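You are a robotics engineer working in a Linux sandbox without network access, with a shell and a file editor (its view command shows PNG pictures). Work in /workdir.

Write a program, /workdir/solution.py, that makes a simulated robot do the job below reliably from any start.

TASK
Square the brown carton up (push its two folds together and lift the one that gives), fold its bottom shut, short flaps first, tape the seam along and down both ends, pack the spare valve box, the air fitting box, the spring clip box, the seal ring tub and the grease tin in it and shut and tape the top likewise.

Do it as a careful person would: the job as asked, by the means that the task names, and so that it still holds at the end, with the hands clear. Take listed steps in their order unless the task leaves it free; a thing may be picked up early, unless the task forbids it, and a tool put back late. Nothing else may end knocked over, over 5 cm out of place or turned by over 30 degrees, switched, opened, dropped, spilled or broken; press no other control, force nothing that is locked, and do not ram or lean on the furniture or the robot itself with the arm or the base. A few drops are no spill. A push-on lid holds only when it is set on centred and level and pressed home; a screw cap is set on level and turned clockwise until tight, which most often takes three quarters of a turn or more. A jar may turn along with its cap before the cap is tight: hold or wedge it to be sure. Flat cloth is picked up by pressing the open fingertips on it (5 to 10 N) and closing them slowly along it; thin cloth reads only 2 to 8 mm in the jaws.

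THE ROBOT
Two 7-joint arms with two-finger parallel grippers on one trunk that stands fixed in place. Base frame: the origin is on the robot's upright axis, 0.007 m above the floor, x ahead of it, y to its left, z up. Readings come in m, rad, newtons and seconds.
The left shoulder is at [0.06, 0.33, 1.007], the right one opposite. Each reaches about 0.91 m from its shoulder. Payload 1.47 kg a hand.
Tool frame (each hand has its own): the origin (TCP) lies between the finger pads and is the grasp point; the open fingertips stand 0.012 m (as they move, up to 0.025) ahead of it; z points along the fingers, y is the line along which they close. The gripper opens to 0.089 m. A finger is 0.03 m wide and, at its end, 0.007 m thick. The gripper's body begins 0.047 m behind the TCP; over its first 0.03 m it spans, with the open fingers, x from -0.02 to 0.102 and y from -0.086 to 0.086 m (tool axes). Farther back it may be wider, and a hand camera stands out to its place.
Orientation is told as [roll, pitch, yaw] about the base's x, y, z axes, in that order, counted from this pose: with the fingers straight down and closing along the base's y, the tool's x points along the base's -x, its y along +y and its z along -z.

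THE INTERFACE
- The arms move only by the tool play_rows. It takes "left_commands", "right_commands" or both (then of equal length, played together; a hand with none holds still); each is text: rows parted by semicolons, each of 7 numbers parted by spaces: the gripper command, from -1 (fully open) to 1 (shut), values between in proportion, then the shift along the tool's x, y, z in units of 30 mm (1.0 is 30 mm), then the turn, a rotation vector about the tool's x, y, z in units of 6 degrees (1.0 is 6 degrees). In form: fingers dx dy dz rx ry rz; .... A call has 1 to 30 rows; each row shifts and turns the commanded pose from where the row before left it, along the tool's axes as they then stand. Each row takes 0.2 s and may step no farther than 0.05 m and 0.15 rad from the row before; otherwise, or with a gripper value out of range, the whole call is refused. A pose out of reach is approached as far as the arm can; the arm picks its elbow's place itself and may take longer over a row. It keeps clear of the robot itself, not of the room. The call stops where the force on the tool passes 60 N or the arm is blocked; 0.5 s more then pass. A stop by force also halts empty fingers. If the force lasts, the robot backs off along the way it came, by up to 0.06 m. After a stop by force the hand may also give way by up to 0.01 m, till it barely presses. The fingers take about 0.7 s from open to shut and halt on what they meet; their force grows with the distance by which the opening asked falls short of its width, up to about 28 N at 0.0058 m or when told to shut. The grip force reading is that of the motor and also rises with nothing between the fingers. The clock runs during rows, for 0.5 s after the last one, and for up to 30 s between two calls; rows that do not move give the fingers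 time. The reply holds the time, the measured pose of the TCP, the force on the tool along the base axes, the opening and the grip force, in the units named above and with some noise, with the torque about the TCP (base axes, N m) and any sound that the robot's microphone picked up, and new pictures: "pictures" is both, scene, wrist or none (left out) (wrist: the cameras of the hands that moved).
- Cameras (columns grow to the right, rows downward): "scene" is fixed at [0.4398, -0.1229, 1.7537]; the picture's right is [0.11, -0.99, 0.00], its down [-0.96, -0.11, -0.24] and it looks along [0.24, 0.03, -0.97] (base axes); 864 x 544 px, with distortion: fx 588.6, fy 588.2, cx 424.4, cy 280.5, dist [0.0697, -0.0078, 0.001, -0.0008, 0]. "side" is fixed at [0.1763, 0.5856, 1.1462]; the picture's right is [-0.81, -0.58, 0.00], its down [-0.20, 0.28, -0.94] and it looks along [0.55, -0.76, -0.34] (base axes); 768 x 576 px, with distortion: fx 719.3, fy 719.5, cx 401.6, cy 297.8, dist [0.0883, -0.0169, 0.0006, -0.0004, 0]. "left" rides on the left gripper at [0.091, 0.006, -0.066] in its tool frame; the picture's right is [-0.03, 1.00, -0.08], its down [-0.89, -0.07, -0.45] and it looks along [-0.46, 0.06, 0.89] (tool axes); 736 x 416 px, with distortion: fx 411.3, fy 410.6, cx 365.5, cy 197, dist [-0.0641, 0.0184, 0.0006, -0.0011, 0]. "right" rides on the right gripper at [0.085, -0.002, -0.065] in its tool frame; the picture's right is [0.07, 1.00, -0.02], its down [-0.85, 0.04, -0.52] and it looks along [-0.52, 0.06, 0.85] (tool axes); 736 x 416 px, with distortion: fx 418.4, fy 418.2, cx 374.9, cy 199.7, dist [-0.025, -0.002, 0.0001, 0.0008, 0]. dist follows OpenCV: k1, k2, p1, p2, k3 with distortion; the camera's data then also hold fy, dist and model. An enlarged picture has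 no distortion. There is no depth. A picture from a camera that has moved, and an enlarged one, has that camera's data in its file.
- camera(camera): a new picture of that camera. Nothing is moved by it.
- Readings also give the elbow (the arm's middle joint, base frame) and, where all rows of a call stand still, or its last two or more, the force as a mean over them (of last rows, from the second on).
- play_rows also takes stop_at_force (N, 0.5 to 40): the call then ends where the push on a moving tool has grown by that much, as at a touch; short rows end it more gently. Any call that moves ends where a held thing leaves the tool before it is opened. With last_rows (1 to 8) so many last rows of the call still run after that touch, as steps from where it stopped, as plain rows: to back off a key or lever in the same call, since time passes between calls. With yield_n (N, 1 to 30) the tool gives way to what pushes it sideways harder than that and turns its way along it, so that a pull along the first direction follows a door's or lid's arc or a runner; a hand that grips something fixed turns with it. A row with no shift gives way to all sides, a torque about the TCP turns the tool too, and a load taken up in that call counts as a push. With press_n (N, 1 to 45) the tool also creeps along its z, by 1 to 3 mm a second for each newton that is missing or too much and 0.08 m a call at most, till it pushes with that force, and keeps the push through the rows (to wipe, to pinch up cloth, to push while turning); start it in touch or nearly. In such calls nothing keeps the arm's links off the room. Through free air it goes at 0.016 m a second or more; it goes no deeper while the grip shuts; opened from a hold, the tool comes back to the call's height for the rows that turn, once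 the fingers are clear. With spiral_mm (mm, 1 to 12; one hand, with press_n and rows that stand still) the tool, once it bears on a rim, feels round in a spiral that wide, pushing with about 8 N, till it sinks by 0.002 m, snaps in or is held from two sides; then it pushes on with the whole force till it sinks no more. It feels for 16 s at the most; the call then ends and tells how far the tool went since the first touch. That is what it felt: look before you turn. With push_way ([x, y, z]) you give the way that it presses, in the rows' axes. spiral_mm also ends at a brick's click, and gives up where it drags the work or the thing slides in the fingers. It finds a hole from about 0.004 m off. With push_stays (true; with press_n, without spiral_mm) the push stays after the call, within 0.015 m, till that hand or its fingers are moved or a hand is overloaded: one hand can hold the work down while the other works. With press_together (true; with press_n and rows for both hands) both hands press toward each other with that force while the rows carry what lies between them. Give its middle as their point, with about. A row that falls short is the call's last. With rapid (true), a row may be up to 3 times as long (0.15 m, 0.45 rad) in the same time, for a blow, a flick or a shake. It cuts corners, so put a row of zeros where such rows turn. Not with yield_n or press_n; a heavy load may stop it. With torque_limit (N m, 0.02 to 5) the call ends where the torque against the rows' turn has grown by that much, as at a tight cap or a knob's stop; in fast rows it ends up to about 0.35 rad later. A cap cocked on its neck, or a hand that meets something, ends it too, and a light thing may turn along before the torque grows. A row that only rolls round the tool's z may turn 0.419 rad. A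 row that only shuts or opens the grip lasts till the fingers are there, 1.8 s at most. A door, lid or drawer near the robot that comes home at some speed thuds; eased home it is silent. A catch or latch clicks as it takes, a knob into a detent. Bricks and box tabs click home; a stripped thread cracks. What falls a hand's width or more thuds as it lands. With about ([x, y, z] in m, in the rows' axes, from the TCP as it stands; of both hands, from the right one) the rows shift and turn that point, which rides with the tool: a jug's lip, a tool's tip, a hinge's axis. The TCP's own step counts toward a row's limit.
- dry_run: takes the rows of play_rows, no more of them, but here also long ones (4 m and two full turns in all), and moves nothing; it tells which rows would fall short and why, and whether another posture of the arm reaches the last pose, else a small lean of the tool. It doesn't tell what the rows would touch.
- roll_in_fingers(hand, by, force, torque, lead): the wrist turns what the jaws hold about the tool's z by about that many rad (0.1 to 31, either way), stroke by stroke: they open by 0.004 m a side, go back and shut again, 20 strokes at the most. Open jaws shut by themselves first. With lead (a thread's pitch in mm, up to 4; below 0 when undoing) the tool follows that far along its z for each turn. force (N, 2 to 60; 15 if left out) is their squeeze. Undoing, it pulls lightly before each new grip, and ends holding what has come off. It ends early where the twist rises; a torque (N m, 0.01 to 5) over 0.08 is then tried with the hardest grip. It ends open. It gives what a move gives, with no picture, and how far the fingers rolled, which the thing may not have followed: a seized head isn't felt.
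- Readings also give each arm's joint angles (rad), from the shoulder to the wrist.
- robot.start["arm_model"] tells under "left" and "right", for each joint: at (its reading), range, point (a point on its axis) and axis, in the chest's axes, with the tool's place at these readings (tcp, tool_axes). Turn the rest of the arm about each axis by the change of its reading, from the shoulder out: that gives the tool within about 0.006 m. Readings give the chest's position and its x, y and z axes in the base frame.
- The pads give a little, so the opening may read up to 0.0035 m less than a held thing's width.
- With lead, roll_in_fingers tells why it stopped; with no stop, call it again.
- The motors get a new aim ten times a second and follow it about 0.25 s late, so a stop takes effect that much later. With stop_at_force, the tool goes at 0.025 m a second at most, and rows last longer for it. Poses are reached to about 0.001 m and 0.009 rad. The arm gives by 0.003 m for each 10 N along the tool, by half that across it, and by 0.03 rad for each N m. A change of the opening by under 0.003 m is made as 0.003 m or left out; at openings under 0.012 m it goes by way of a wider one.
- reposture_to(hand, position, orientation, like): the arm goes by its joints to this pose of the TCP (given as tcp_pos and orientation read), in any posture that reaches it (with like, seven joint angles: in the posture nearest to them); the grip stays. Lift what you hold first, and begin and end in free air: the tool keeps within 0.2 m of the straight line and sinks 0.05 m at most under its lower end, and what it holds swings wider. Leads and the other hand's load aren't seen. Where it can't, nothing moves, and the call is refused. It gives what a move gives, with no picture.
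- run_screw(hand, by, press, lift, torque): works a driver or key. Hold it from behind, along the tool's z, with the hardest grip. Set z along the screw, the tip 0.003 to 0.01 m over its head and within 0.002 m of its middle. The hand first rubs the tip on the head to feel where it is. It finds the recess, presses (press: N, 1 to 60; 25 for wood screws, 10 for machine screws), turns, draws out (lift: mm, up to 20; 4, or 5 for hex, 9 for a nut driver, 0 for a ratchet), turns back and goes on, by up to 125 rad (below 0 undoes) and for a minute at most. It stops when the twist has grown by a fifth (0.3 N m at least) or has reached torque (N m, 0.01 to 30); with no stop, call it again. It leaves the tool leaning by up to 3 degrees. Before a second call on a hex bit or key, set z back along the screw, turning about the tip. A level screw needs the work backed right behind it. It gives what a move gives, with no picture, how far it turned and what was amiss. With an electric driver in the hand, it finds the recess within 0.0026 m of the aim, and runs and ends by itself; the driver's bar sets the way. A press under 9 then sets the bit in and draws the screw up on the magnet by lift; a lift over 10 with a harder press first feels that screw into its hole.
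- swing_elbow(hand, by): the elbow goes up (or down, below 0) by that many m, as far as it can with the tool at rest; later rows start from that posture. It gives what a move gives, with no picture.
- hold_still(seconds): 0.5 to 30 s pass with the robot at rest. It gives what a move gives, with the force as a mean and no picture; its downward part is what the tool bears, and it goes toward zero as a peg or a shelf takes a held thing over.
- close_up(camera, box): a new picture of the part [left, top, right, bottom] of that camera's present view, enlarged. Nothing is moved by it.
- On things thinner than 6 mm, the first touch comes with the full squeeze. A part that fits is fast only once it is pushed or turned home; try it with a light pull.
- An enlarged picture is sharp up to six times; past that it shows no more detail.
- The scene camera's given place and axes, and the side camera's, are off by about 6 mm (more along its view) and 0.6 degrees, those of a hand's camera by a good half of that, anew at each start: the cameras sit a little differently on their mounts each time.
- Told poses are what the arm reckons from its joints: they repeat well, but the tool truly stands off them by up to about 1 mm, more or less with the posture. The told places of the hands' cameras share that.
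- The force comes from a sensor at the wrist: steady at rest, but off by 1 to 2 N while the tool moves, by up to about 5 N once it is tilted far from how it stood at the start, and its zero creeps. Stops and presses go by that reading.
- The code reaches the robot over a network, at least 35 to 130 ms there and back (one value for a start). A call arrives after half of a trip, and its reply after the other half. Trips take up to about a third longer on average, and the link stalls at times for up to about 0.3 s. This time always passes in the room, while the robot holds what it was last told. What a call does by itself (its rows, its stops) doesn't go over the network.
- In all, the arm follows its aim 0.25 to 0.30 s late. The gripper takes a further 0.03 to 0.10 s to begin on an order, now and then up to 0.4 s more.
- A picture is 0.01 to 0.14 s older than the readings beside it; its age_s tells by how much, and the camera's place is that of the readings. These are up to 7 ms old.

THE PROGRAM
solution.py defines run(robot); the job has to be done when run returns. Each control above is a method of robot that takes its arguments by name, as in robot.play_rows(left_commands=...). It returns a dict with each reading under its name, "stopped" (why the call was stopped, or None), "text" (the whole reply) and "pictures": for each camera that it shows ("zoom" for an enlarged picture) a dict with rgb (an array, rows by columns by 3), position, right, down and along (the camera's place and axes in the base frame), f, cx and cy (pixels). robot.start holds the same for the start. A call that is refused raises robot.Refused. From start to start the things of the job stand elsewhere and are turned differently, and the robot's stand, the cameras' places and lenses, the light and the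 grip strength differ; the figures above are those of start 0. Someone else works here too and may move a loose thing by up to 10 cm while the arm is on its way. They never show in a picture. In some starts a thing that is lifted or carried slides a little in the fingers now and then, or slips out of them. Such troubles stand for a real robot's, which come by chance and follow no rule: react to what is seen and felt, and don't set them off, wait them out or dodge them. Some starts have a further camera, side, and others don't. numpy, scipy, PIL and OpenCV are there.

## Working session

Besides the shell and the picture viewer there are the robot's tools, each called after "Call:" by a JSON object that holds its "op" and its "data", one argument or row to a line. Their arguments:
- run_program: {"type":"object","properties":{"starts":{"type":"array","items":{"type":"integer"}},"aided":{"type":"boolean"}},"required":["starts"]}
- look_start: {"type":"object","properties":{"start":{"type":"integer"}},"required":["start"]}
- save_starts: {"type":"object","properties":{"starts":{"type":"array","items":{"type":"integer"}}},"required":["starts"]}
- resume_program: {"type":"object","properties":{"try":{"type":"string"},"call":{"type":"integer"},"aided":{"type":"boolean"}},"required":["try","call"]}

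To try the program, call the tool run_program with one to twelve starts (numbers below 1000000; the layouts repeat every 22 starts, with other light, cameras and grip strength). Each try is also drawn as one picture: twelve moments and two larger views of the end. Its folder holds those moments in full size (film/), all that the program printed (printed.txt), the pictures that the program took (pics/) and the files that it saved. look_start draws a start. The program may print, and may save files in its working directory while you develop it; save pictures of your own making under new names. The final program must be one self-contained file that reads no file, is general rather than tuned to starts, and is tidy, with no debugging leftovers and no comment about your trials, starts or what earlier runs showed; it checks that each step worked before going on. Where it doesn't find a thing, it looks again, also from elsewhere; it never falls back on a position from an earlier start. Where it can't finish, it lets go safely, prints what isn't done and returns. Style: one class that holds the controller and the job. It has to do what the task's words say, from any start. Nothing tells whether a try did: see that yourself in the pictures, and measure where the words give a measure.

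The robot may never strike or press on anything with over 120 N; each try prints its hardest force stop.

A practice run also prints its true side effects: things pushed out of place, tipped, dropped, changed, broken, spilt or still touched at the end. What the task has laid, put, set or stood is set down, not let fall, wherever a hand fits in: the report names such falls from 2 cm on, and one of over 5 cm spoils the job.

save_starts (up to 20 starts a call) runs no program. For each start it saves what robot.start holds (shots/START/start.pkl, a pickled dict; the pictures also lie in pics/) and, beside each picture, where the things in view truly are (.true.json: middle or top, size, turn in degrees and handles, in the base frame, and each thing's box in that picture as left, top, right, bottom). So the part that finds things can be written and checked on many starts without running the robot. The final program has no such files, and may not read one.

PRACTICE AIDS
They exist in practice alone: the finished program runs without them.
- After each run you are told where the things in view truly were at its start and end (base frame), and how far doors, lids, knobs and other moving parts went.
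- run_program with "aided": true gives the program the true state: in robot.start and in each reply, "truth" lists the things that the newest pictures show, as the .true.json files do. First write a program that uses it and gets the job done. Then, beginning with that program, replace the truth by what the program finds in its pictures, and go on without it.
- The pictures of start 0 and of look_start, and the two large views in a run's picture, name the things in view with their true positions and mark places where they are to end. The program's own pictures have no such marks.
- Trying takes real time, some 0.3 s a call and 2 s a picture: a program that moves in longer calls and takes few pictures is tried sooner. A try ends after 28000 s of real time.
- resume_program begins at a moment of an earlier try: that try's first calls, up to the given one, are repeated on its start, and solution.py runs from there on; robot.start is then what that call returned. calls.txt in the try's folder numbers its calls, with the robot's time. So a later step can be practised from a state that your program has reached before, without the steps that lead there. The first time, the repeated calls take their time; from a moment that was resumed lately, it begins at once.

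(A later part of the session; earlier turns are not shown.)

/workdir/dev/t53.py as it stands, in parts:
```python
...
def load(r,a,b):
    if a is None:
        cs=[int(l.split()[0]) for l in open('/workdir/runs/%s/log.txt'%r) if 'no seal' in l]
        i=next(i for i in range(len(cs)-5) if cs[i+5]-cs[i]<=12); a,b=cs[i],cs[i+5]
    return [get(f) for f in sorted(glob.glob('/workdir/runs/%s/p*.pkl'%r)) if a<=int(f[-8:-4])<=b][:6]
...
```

Call:
{"op": "run_program", "data": {
  "starts": [388]
}}

```text
start 388: the program ran to its end; ended at 371 s after 199 calls; force stops 0; side effects: none; picture: runs/097_start388/film.png
truly, at the start (base frame, m): brown carton middle [0.617, -0.271, 0.76], turned -94.0 degrees; spare valve box middle [0.827, -0.103, 0.776], turned -111.0 degrees; brown carton inside top [0.572, -0.267, 0.846], turned -94.0 degrees; air fitting box middle [0.658, -0.043, 0.774], turned -81.0 degrees; spring clip box middle [0.836, 0.005, 0.772], turned -39.0 degrees; seal ring tub middle [0.527, -0.009, 0.779], turned 26.0 degrees; grease tin middle [0.591, 0.156, 0.773], turned 148.0 degrees; brown carton left bottom flap middle [0.53, -0.229, 0.767], turned to 0.0 degrees (shut 90.0, open 0.0); brown carton front bottom flap middle [0.523, -0.264, 0.76], turned to 0.0 degrees (shut 90.0, open 0.0); brown carton back bottom flap middle [0.51, -0.433, 0.769], turned to 0.0 degrees (shut 90.0, open 0.0); brown carton right bottom flap middle [0.511, -0.468, 0.763], turned to -0.0 degrees (shut 90.0, open 0.0); brown carton left wall middle [0.62, -0.236, 0.767], turned to 2.0 degrees (shut 90.0, open 0.0); brown carton back wall middle [0.604, -0.44, 0.769], turned to 178.0 degrees (shut 90.0, open 0.0); brown carton right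 wall middle [0.601, -0.476, 0.763], turned to 2.0 degrees (shut 90.0, open 0.0)
truly, at the end (base frame, m): brown carton middle [0.569, -0.17, 0.894], turned -30.0 degrees; spare valve box middle [0.67, 0.274, 0.776], turned -5.0 degrees; brown carton inside top [0.613, -0.095, 0.939], turned -30.0 degrees; air fitting box middle [0.774, 0.186, 0.774], turned -12.0 degrees; spring clip box middle [0.76, 0.11, 0.772], turned -18.0 degrees; seal ring tub middle [0.774, 0.276, 0.779], turned 58.0 degrees; grease tin middle [0.591, 0.156, 0.773], turned 148.0 degrees; brown carton left bottom flap middle [0.511, -0.036, 0.984], turned to 0.0 degrees (shut 90.0, open 0.0); brown carton back bottom flap middle [0.663, -0.024, 0.988], turned to 0.1 degrees (shut 90.0, open 0.0); brown carton front bottom flap middle [0.569, -0.17, 0.988], turned to -0.1 degrees (shut 90.0, open 0.0)
truly, parts that move: brown carton left bottom flap turns from 90 (shut) to 0 (open) degrees: 0 at the start, 0 to 0 on the way, 0 at the end; brown carton front bottom flap turns from 90 (shut) to 0 (open) degrees: 0 at the start, -0.1 to 0.2 on the way, -0.1 at the end; brown carton back bottom flap turns from 90 (shut) to 0 (open) degrees: 0 at the start, 0 to 0.1 on the way, 0.1 at the end; brown carton right bottom flap turns from 90 (shut) to 0 (open) degrees: -0 at the start, -0 to -0 on the way, -0 at the end; brown carton left wall turns from 90 (shut) to 0 (open) degrees: 2 at the start, 2 to 109.6 on the way, 87.5 at the end; brown carton back wall turns from 90 (shut) to 0 (open) degrees: 178 at the start, 45 to 178 on the way, 92.5 at the end; brown carton right wall turns from 90 (shut) to 0 (open) degrees: 2 at the start, 2 to 135 on the way, 87.5 at the end; brown carton right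 top flap turns from 90 (shut) to 0 (open) degrees: -0 at the start, -0 to -0 on the way, -0 at the end
```

```bash
cd /workdir && cp v/final_096.py solution.py && cat runs/097_start388/log.txt; grep -n "pull\|drag\|draw_in" runs/097_start388/trace.txt | head -30; python3 - <<'E'
import json,glob,cv2,numpy as np
d='runs/096_start388/pics/'
ims=[]
for n in ['094_left','132_left','133_left','135_left','148_left','150_left']:
    j=json.load(open(d+n+'.json')); print(n,{k:np.round(v,3).tolist() for k,v in j.items() if k in('position','along')})
    im=cv2.imread(d+n+'.png'); cv2.putText(im,n,(3,18),0,.6,(255,0,0),2); ims.append(cv2.resize(im,(552,312)))
cv2.imwrite('v/a.png',np.vstack([np.hstack(ims[:3]),np.hstack(ims[3:])]))
E
```

```text
STEP 0 get_bearings call 0 t 0
  37 sleeve 1.4 [617 -273] 85.7 share 0.88 {}
  45 gun ('[643 -666]', -42, 1)
  45 table 0.7574 [ 0.615  -0.0966  0.7574] [(-6, 0.476), (-96, -0.442)]
STEP 1 make_room call 45 t 67
STEP 2 stand_bottom_up call 111 t 181
  115 sleeve 1.7 [617 -273] 85.6 share 0.90 {}
  117 gun ('[643 -664]', -42, 1)
  133 sleeve 3.4 [614 -96] 89.9 share 0.92 {}
  135 gun ('[643 -666]', -42, 1)
  154 sleeve 42.2 [615 -99] 90.1 share 0.85 {}
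  173 sleeve 93.3 [616 -99] 90.1 share 0.90 {}
  188 carton -1.0 moved [2.6 0.1] 0.2 share 0.88
  198 carton -2.6 moved [2.2 -0.5] -0.1 share 0.88
88:88 139 travel:555<look_closely:898<pull:1150 r p[738 -127 876] F[-0.2 0.1 -0.3] o88.8/0 q[0.3 0.6 0.0 1.9 0.0 -0.1 -0.0] 
89:89 139 look_closely:899<pull:1150<rearrange:1117 right
90:90 142 fingers:543<drag:592<pull:1157 r p[738 -128 876] F[0.1 0.0 -0.3] o19.6/0 q[0.3 0.6 0.0 1.9 0.0 -0.1 -0.0] 
91:91 144 travel:555<drag:593<pull:1157 r p[866 -121 902] F[0.0 0.0 -0.4] o19.6/0 q[0.2 1.1 0.0 0.9 0.0 0.6 -0.1] 
92:92 145 drag:594<pull:1157<rearrange:1117 r p[865 -120 873] F[0.1 -0.1 -0.2] o19.6/0 q[0.2 1.1 0.0 0.9 0.0 0.5 -0.1] 
93:93 148 drag:595<pull:1157<rearrange:1117 r p[865 -120 813] F[0.1 -0.1 -0.3] o19.6/0 q[0.2 1.2 0.0 0.9 0.0 0.5 -0.1] 
94:94 152 drag:599<pull:1157<rearrange:1117 r p[668 -38 813] F[0.9 0.0 1.2] o19.6/0 q[0.7 0.6 -0.2 1.9 0.0 -0.0 0.2] 
95:95 154 drag:600<pull:1157<rearrange:1117 r p[668 -39 912] F[-0.3 -0.2 -0.6] o19.6/0 q[0.7 0.4 -0.3 1.9 -0.0 0.2 0.2] 
96:96 156 travel:555<rest:573<pull:1158 r p[521 -469 1270] F[0.0 -0.2 -0.4] o19.6/0 q[-0.4 -0.3 -0.0 1.8 0.3 1.1 -0.4] 
97:97 156 look_for_items:880<pull:1159<rearrange:1117 left
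094_left {'position': [0.808, 0.024, 0.978], 'along': [0.213, -0.114, -0.97]}
132_left {'position': [0.551, 0.237, 1.374], 'along': [0.186, 0.046, -0.982]}
133_left {'position': [0.551, 0.237, 1.374], 'along': [0.186, 0.046, -0.982]}
135_left {'position': [0.658, -0.103, 0.979], 'along': [-0.048, 0.28, -0.959]}
148_left {'position': [0.551, 0.237, 1.374], 'along': [0.183, 0.047, -0.982]}
150_left {'position': [0.862, 0.037, 0.975], 'along': [0.316, -0.061, -0.947]}
```

View /workdir/v/a.png

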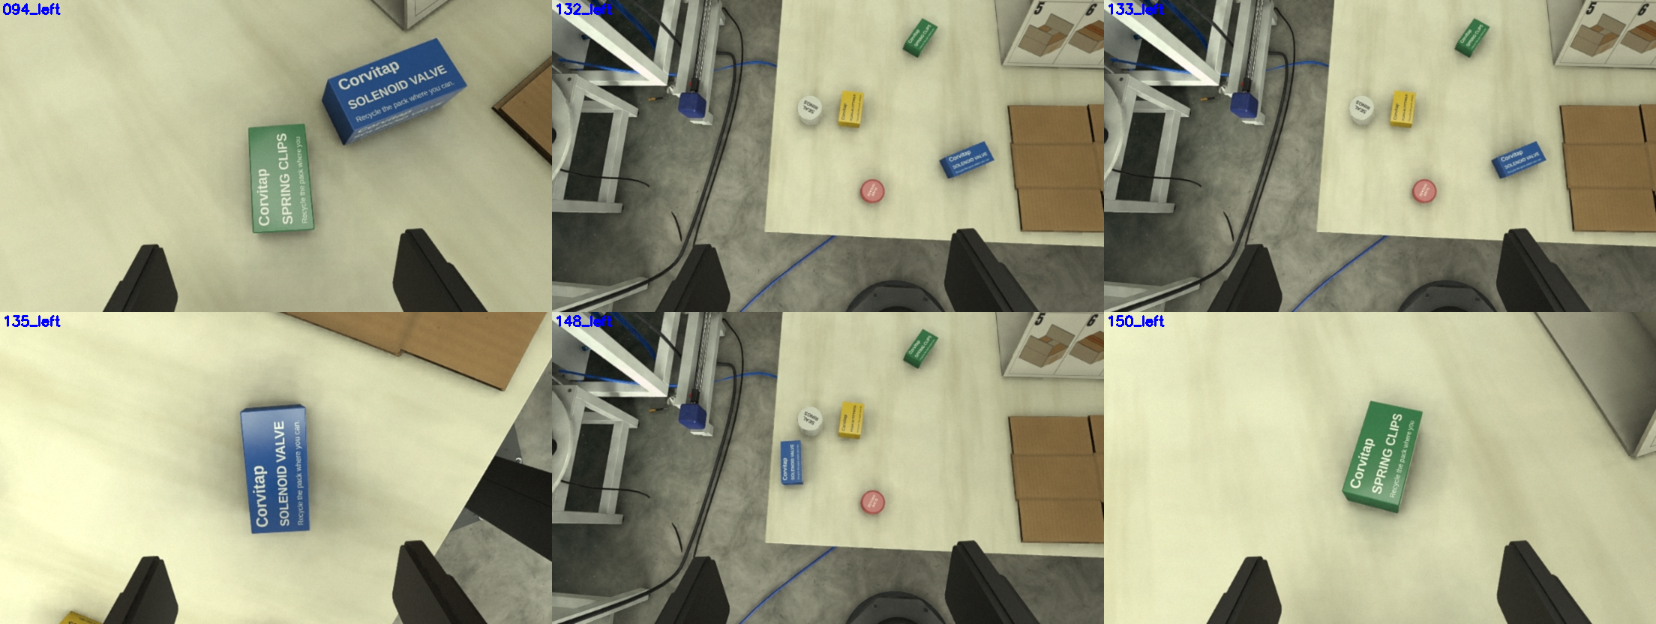

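```bash
cd /workdir && sed -n 68,104p runs/096_start388/calls.txt | tr '\n' ';'; echo; sed -n 70,88p runs/097_start388/trace.txt | cut -c1-170; cat dev/x_res.py
```

```text
68 111.5 s play_rows;69 113.6 s play_rows;70 114.7 s play_rows;71 116.7 s play_rows;72 119.8 s reposture_to;73 121.0 s play_rows;74 121.1 s camera;75 124.7 s reposture_to;76 124.8 s camera;77 126.7 s play_rows;78 128.6 s play_rows;79 129.7 s play_rows;80 130.7 s play_rows;81 131.7 s play_rows;82 132.8 s play_rows;83 133.8 s play_rows;84 134.8 s play_rows;85 135.8 s play_rows;86 136.9 s play_rows;87 137.9 s play_rows;88 138.9 s play_rows;89 140.0 s play_rows;90 141.0 s play_rows;91 142.0 s play_rows;92 143.1 s play_rows;93 144.1 s play_rows;94 145.1 s play_rows;95 147.4 s play_rows;96 149.7 s reposture_to;97 151.2 s play_rows;98 151.2 s camera;99 155.6 s reposture_to;100 155.7 s camera;101 158.2 s play_rows;102 160.1 s reposture_to;103 161.4 s play_rows;104 164.4 s play_rows;
70 110 fingers:543<set_down:1232<park:1238 l p[774 184 794] F[-0.3 0.0 0.4] o55.9/0 q[0.3 1.0 -0.2 1.1 0.3 0.9 -0.1] 
71 111 park:1239<put_aside:1139<rearrange:1112 l p[774 186 894] F[-0.3 0.0 0.7] o55.9/0 q[0.3 0.9 -0.2 1.0 0.2 1.1 -0.1] 
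72 113 travel:555<look_for_items:880<make_room:1101 l p[520 240 1270] F[-0.6 0.2 0.7] o55.9/0 q[0.2 -0.4 0.0 1.8 -0.2 1.1 0.3] 
73 114 fingers:543<look_for_items:880<make_room:1101 l p[520 240 1270] F[-0.3 0.0 0.7] o88.8/0 q[0.2 -0.4 0.0 1.8 -0.2 1.1 0.3] 
74 114 look_for_items:880<make_room:1101 left
75 118 travel:555<look_closely:898<pick:1188 l p[792 42 873] F[-0.3 0.8 0.1] o88.8/0 q[0.2 0.9 0.3 1.4 0.2 0.3 -0.6] 
76 118 look_closely:899<pick:1188<put_aside:1138 left
77 120 pick:1195<put_aside:1138<rearrange:1112 l p[830 9 820] F[-0.3 0.5 0.6] o58.0/0 q[0.3 1.2 0.2 0.9 0.2 0.4 -0.5] 
78 122 pick:1196<put_aside:1138<rearrange:1112 l p[831 10 788] F[-0.4 0.5 0.9] o58.0/0 q[0.3 1.2 0.2 0.9 0.2 0.3 -0.5] 
79 123 fingers:543<grip:1210<pick:1198 l p[831 10 788] F[-0.4 0.4 1.0] o41.5/7 q[0.3 1.2 0.2 0.9 0.2 0.3 -0.5] 
80 124 pick:1199<put_aside:1138<rearrange:1112 l p[831 10 858] F[-0.5 0.5 0.0] o41.5/6 q[0.3 1.1 0.2 1.0 0.2 0.4 -0.5] 
81 126 park:1237<put_aside:1139<rearrange:1112 l p[753 113 818] F[-0.7 0.3 -0.2] o41.5/6 q[0.3 0.8 -0.0 1.7 0.3 -0.0 -0.2] 
82 128 set_down:1228<park:1238<put_aside:1139 l p[753 112 788] F[-0.6 0.4 1.3] o41.5/6 q[0.3 0.8 0.0 1.7 0.2 -0.1 -0.2]  TOUCH
83 129 fingers:543<set_down:1232<park:1238 l p[753 112 788] F[-0.6 0.1 1.0] o49.2/0 q[0.3 0.8 0.0 1.7 0.2 -0.1 -0.2] 
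84 131 park:1239<put_aside:1139<rearrange:1112 l p[752 113 889] F[-0.6 0.1 1.0] o49.2/0 q[0.4 0.6 -0.1 1.7 0.2 0.1 -0.2] 
85 133 travel:555<look_for_items:880<make_room:1101 l p[521 240 1269] F[-0.4 0.0 0.6] o49.2/0 q[0.2 -0.4 0.0 1.8 -0.2 1.1 0.3] 
86 136 fingers:543<look_for_items:880<make_room:1101 l p[520 240 1270] F[-0.5 -0.1 0.6] o88.8/0 q[0.2 -0.4 0.0 1.8 -0.2 1.1 0.3] 
87 136 look_for_items:880<make_room:1101 left
88 139 travel:555<look_closely:898<pull:1150 r p[738 -127 876] F[-0.2 0.1 -0.3] o88.8/0 q[0.3 0.6 0.0 1.9 0.0 -0.1 -0.0] 

import base64,zlib
def run(robot):
    global TRACE
    sys.stdout=open('log.txt','w',buffering=1); TRACE=open('trace.txt','w',buffering=1)
    spy=Spy(robot); s=spy.P=Dev.__new__(Dev); s.__dict__.update(pickle.loads(zlib.decompress(base64.b64decode(STATE))))
    s.robot=spy; spy.last=s.now=robot.hold_still(seconds=0.5)
    steps=s.steps()[FIRST:]; Dev.steps=lambda s:steps; s.k=20; s.do_job()
```

View /workdir/runs/096_start388/film/06_136s.png

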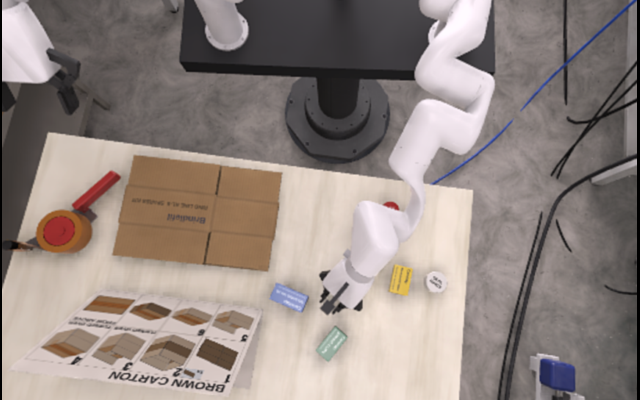

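```bash
cd /workdir && cmp solution.py v/final_096.py && echo restored; for s in 389 380 381; do echo $s; ls runs/096_start$s/pics/*.png | sed 's/.*\///; s/.png//; s/_left/L/; s/_right/R/; s/_scene/S/; s/_side/D/' | sort -n | tr '\n' ' '; echo; done
```

```text
restored
389
000D 000L 000R 000S 005R 007R 010R 012R 014R 017R 019R 022R 024L 027L 029L 031L 034L 036L 039L 041L 044R 045L 047L 055R 059L 062L 072L 075L 089L 091L 104L 107R 108L 110R 127R 129L 132R 152R 154L 175R 177L 194R 205R 230R 232R 234R 238R 243R 283R 286L 289R 293R 306R 328R 339R 341L 346L 357L 362L 381L 384L 397L 399R 410R 412L 414L 425L 427R 438R 443L 462L 465L 479L 482L 497L 500L 514L 529R 552R 554R 556R 561R 565R 576R 578R 580R 584R 589R 637R 640L 643R 645R 
380
000D 000L 000R 000S 005R 007R 010R 012R 014R 017R 019R 022R 024L 027L 029L 031L 034L 036L 039L 041L 044R 045L 047L 055R 059L 062L 076L 079L 093L 095L 107L 108L 111L 122L 123L 126L 138L 141R 142L 144R 164R 166L 187R 189L 206R 217R 241R 243R 245R 250R 254R 293R 296L 299R 303R 316R 338R 349R 351L 356L 375L 378L 387L 389L 399L 402L 412L 414L 424L 427L 436L 441L 460L 463L 478L 481L 497L 500L 516R 539R 541R 543R 547R 552R 599R 602L 605R 607R 
381
000D 000L 000R 000S 005R 007R 010R 012R 014R 017R 019R 021R 024L 026L 028L 031L 033L 036L 038L 040L 043R 044L 046L 054R 058L 060L 074L 077L 090L 093L 106L 109R 110L 112R 129R 131L 134R 154R 156L 176R 178L 195R 206R 230R 233R 235R 239R 243R 285R 288L 292R 295R 308R 331R 341R 343L 349L 368L 371L 390L 393L 408L 411L 426L 429L 442L 458R 481R 483R 485R 489R 494R 532R 535L 538R 540R 
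```

View /workdir/runs/096_start389/film.png

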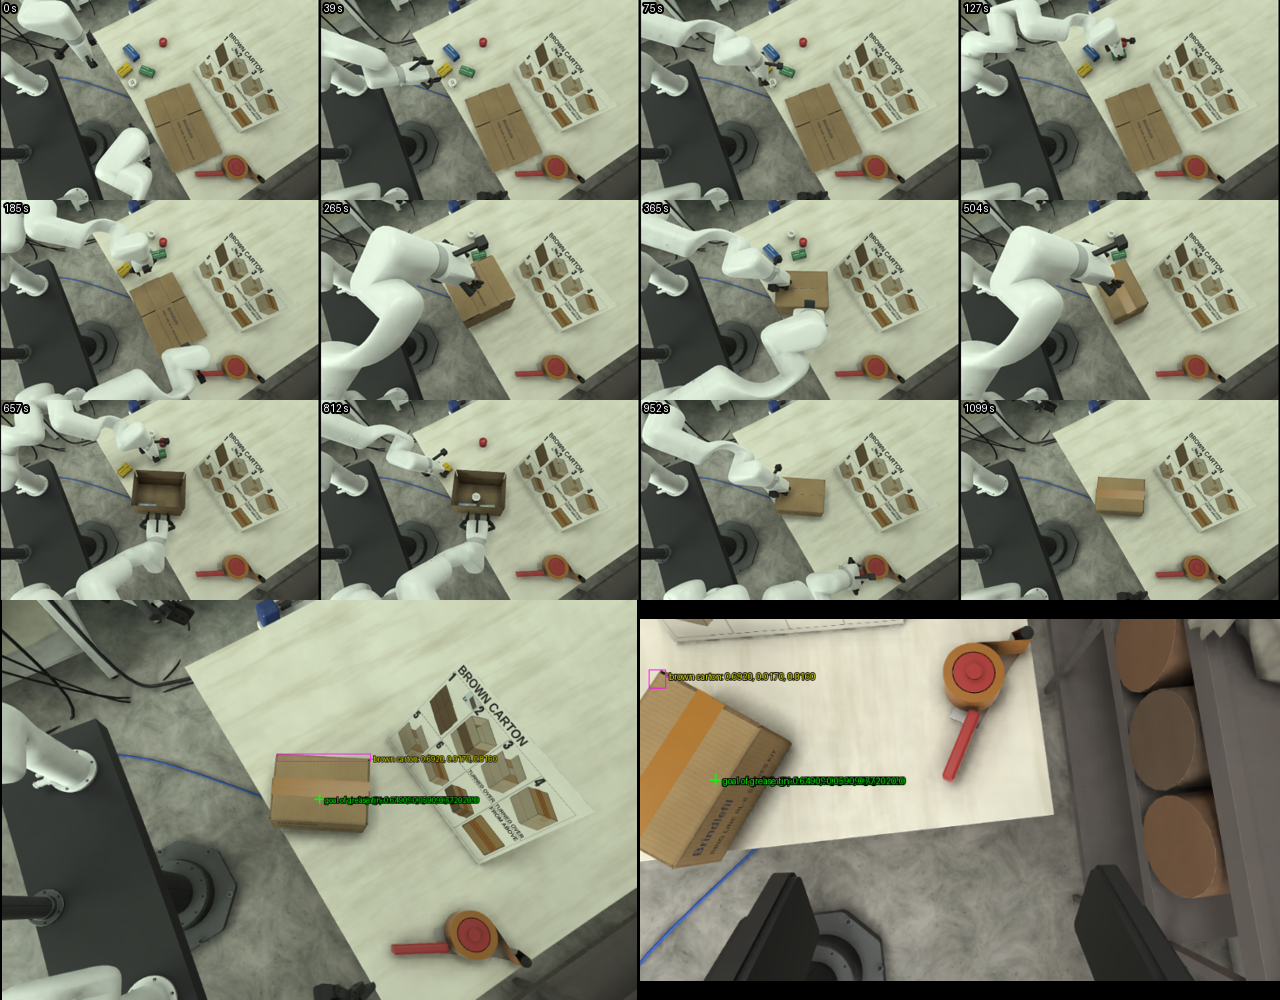

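```bash
cd /workdir && python3 - <<'E'
import cv2,numpy as np
rows=[]
for s,ns in (('389',['362_left','381_left','384_left','397_left']),('389',['412_left','414_left','425_left','443_left']),('380',['375_left','378_left','387_left','389_left']),('380',['399_left','412_left','424_left','436_left'])):
    ims=[]
    for n in ns:
        im=cv2.resize(cv2.imread('runs/096_start%s/pics/%s.png'%(s,n)),(440,249),interpolation=cv2.INTER_AREA); cv2.putText(im,s+' '+n,(3,18),0,.6,(255,0,0),2); ims.append(im)
    rows.append(np.hstack(ims))
cv2.imwrite('v/a.png',np.vstack(rows))
E
sed -n 865,960p src/d_job.py
```

```text
    # --------------------------------------------------------------------------------------------------- packing

    def pack(self):
        """Packs the items that are left, while the right hand backs the carton."""
        for name in ITEMS:
            if name not in self.packed:
                self.look_for_items()
                self.pack_item(name)
        self.leave_carton()
        self.look_at_carton(shut=False)

    def pack_item(self, name):
        kind = ITEMS[name]
        for _ in range(8):
            if np.linalg.norm(self.foot - self.spot) > 0.03:  # the carton has made way
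                self.rest("right")
                self.make_room()
                self.turn_askew()
            grip = self.plan_grip(self.items[name], self.others(name), [kind["pitch"]], kind["lead"], 0)
            if not grip:
                self.free_item(name)
                continue
            self.back_up_carton()
            if self.pick(name, *grip, kind["lead"]):
                self.put_in(name)
                return
        raise RuntimeError(f"the {name} could not be packed")

    def free_item(self, name):
        """Moves an item that cannot be gripped as its slot asks; the carton makes way for one that lies too close."""
        item, carton = self.items[name], self.carton()
        close = distance_to(carton, outline_of(item)).min() < 0.06 and not self.out_of_the_way(item)
        self.leave_carton()
        if close and not self.plan_grip(item, [carton], PITCHES, least_room=0.01):
            self.turn_askew(aside=0.1)
        else:
            self.rearrange([name])

    def backing_pose(self):
        """The pose in which the right fingertips lie against the carton's near long wall."""
        point = self.at(0, -HALF_WIDTH - BOARD - 0.001, 0.08)
        return placed(point, tool(self.heading - 90, 60), np.array([0.0145, 0, 0.012]))

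    def backs_carton(self):
        return np.linalg.norm(self.aim["right"][0] - self.backing_pose()[0]) < 0.02

    def back_up_carton(self):
        """Sets the right hand against the carton, so that it cannot be pushed that way."""
        away, pose = level(self.heading - 90), self.backing_pose()
        if not self.backs_carton():
            self.travel("right", shifted(pose, 0.17 * Z - 0.06 * away))
            self.opening["right"] = OPEN
            self.move(right=shifted(pose, -0.03 * away))
        self.move(right=pose, speed=0.04)

    def leave_carton(self):
        if self.backs_carton():
            self.shift("right", -0.06 * level(self.heading - 90), 0.17 * Z)

    def put_in(self, name):
        """Carries the held item over the flaps, lowers it into the middle of the carton and on into its slot."""
        kind, far = ITEMS[name], self.heading - 180
        item = dict(self.items[name], foot=self.at(*kind["slot"], 2 * BOARD))
        slot = self.grip_pose(item, far + kind["turn"], kind["pitch"], kind["lead"])
        gate = (self.at(0, 0, 0.275), tool(far, 18))
        way_in = [shifted(gate, -0.08 * Z), shifted(slot, (0.052 if kind["round"] else 0.065) * Z)]
        (x, y, _), rotation = self.aim["left"]
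        above = np.array([np.clip(self.spot[0] + 0.03, 0.9 * x, x), y, gate[0][2]])  # well within the table's edge
        self.move(left=self.reachable("left", (above, tool(heading_of(rotation[:, 0]), 18))))
        try:
            self.move(left=[self.halfway(gate), gate])
            self.move(left=way_in, speed=0.1)
            self.set_down(item, slot, 0.011 * level(self.heading - 90))
        finally:  # an item that slips out over the opening is in the carton too
            over_opening = distance_to(self.standing_carton(), self.pose("left")[0] * [1, 1, 0])[0] < -0.02
            if over_opening and not self.holding["left"]:
                self.packed.append(name)
                del self.items[name]
        self.shift("left", 0.045 * Z, speed=0.08)
        if kind["sweep"]:
            self.sweep(item, *kind["sweep"])
        self.move(left=way_in[::-1] + [gate], speed=0.12)

    def sweep(self, item, along, pitch):
        """Pushes a box over to the near long wall; the fingers rise as they go, so that they do not wedge it."""
        _, width, height = item["size"]

        def finger(across, lift, roll):
            point = self.at(along, across, height + lift + 0.0155 * sin(pitch))
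            return placed(point, tool(self.heading - 180, pitch, roll))

        self.fingers("left", 0)
        start, end = width / 2 + 0.015, width + 0.01 - HALF_WIDTH
        self.move(left=finger(start, 0.022, 11), speed=0.08)
        self.move(left=[finger(start, -0.008, 11), finger(start - 0.008, -0.008, 4), finger(end, -0.002, -8)],
                  stop_at_force=7)
```

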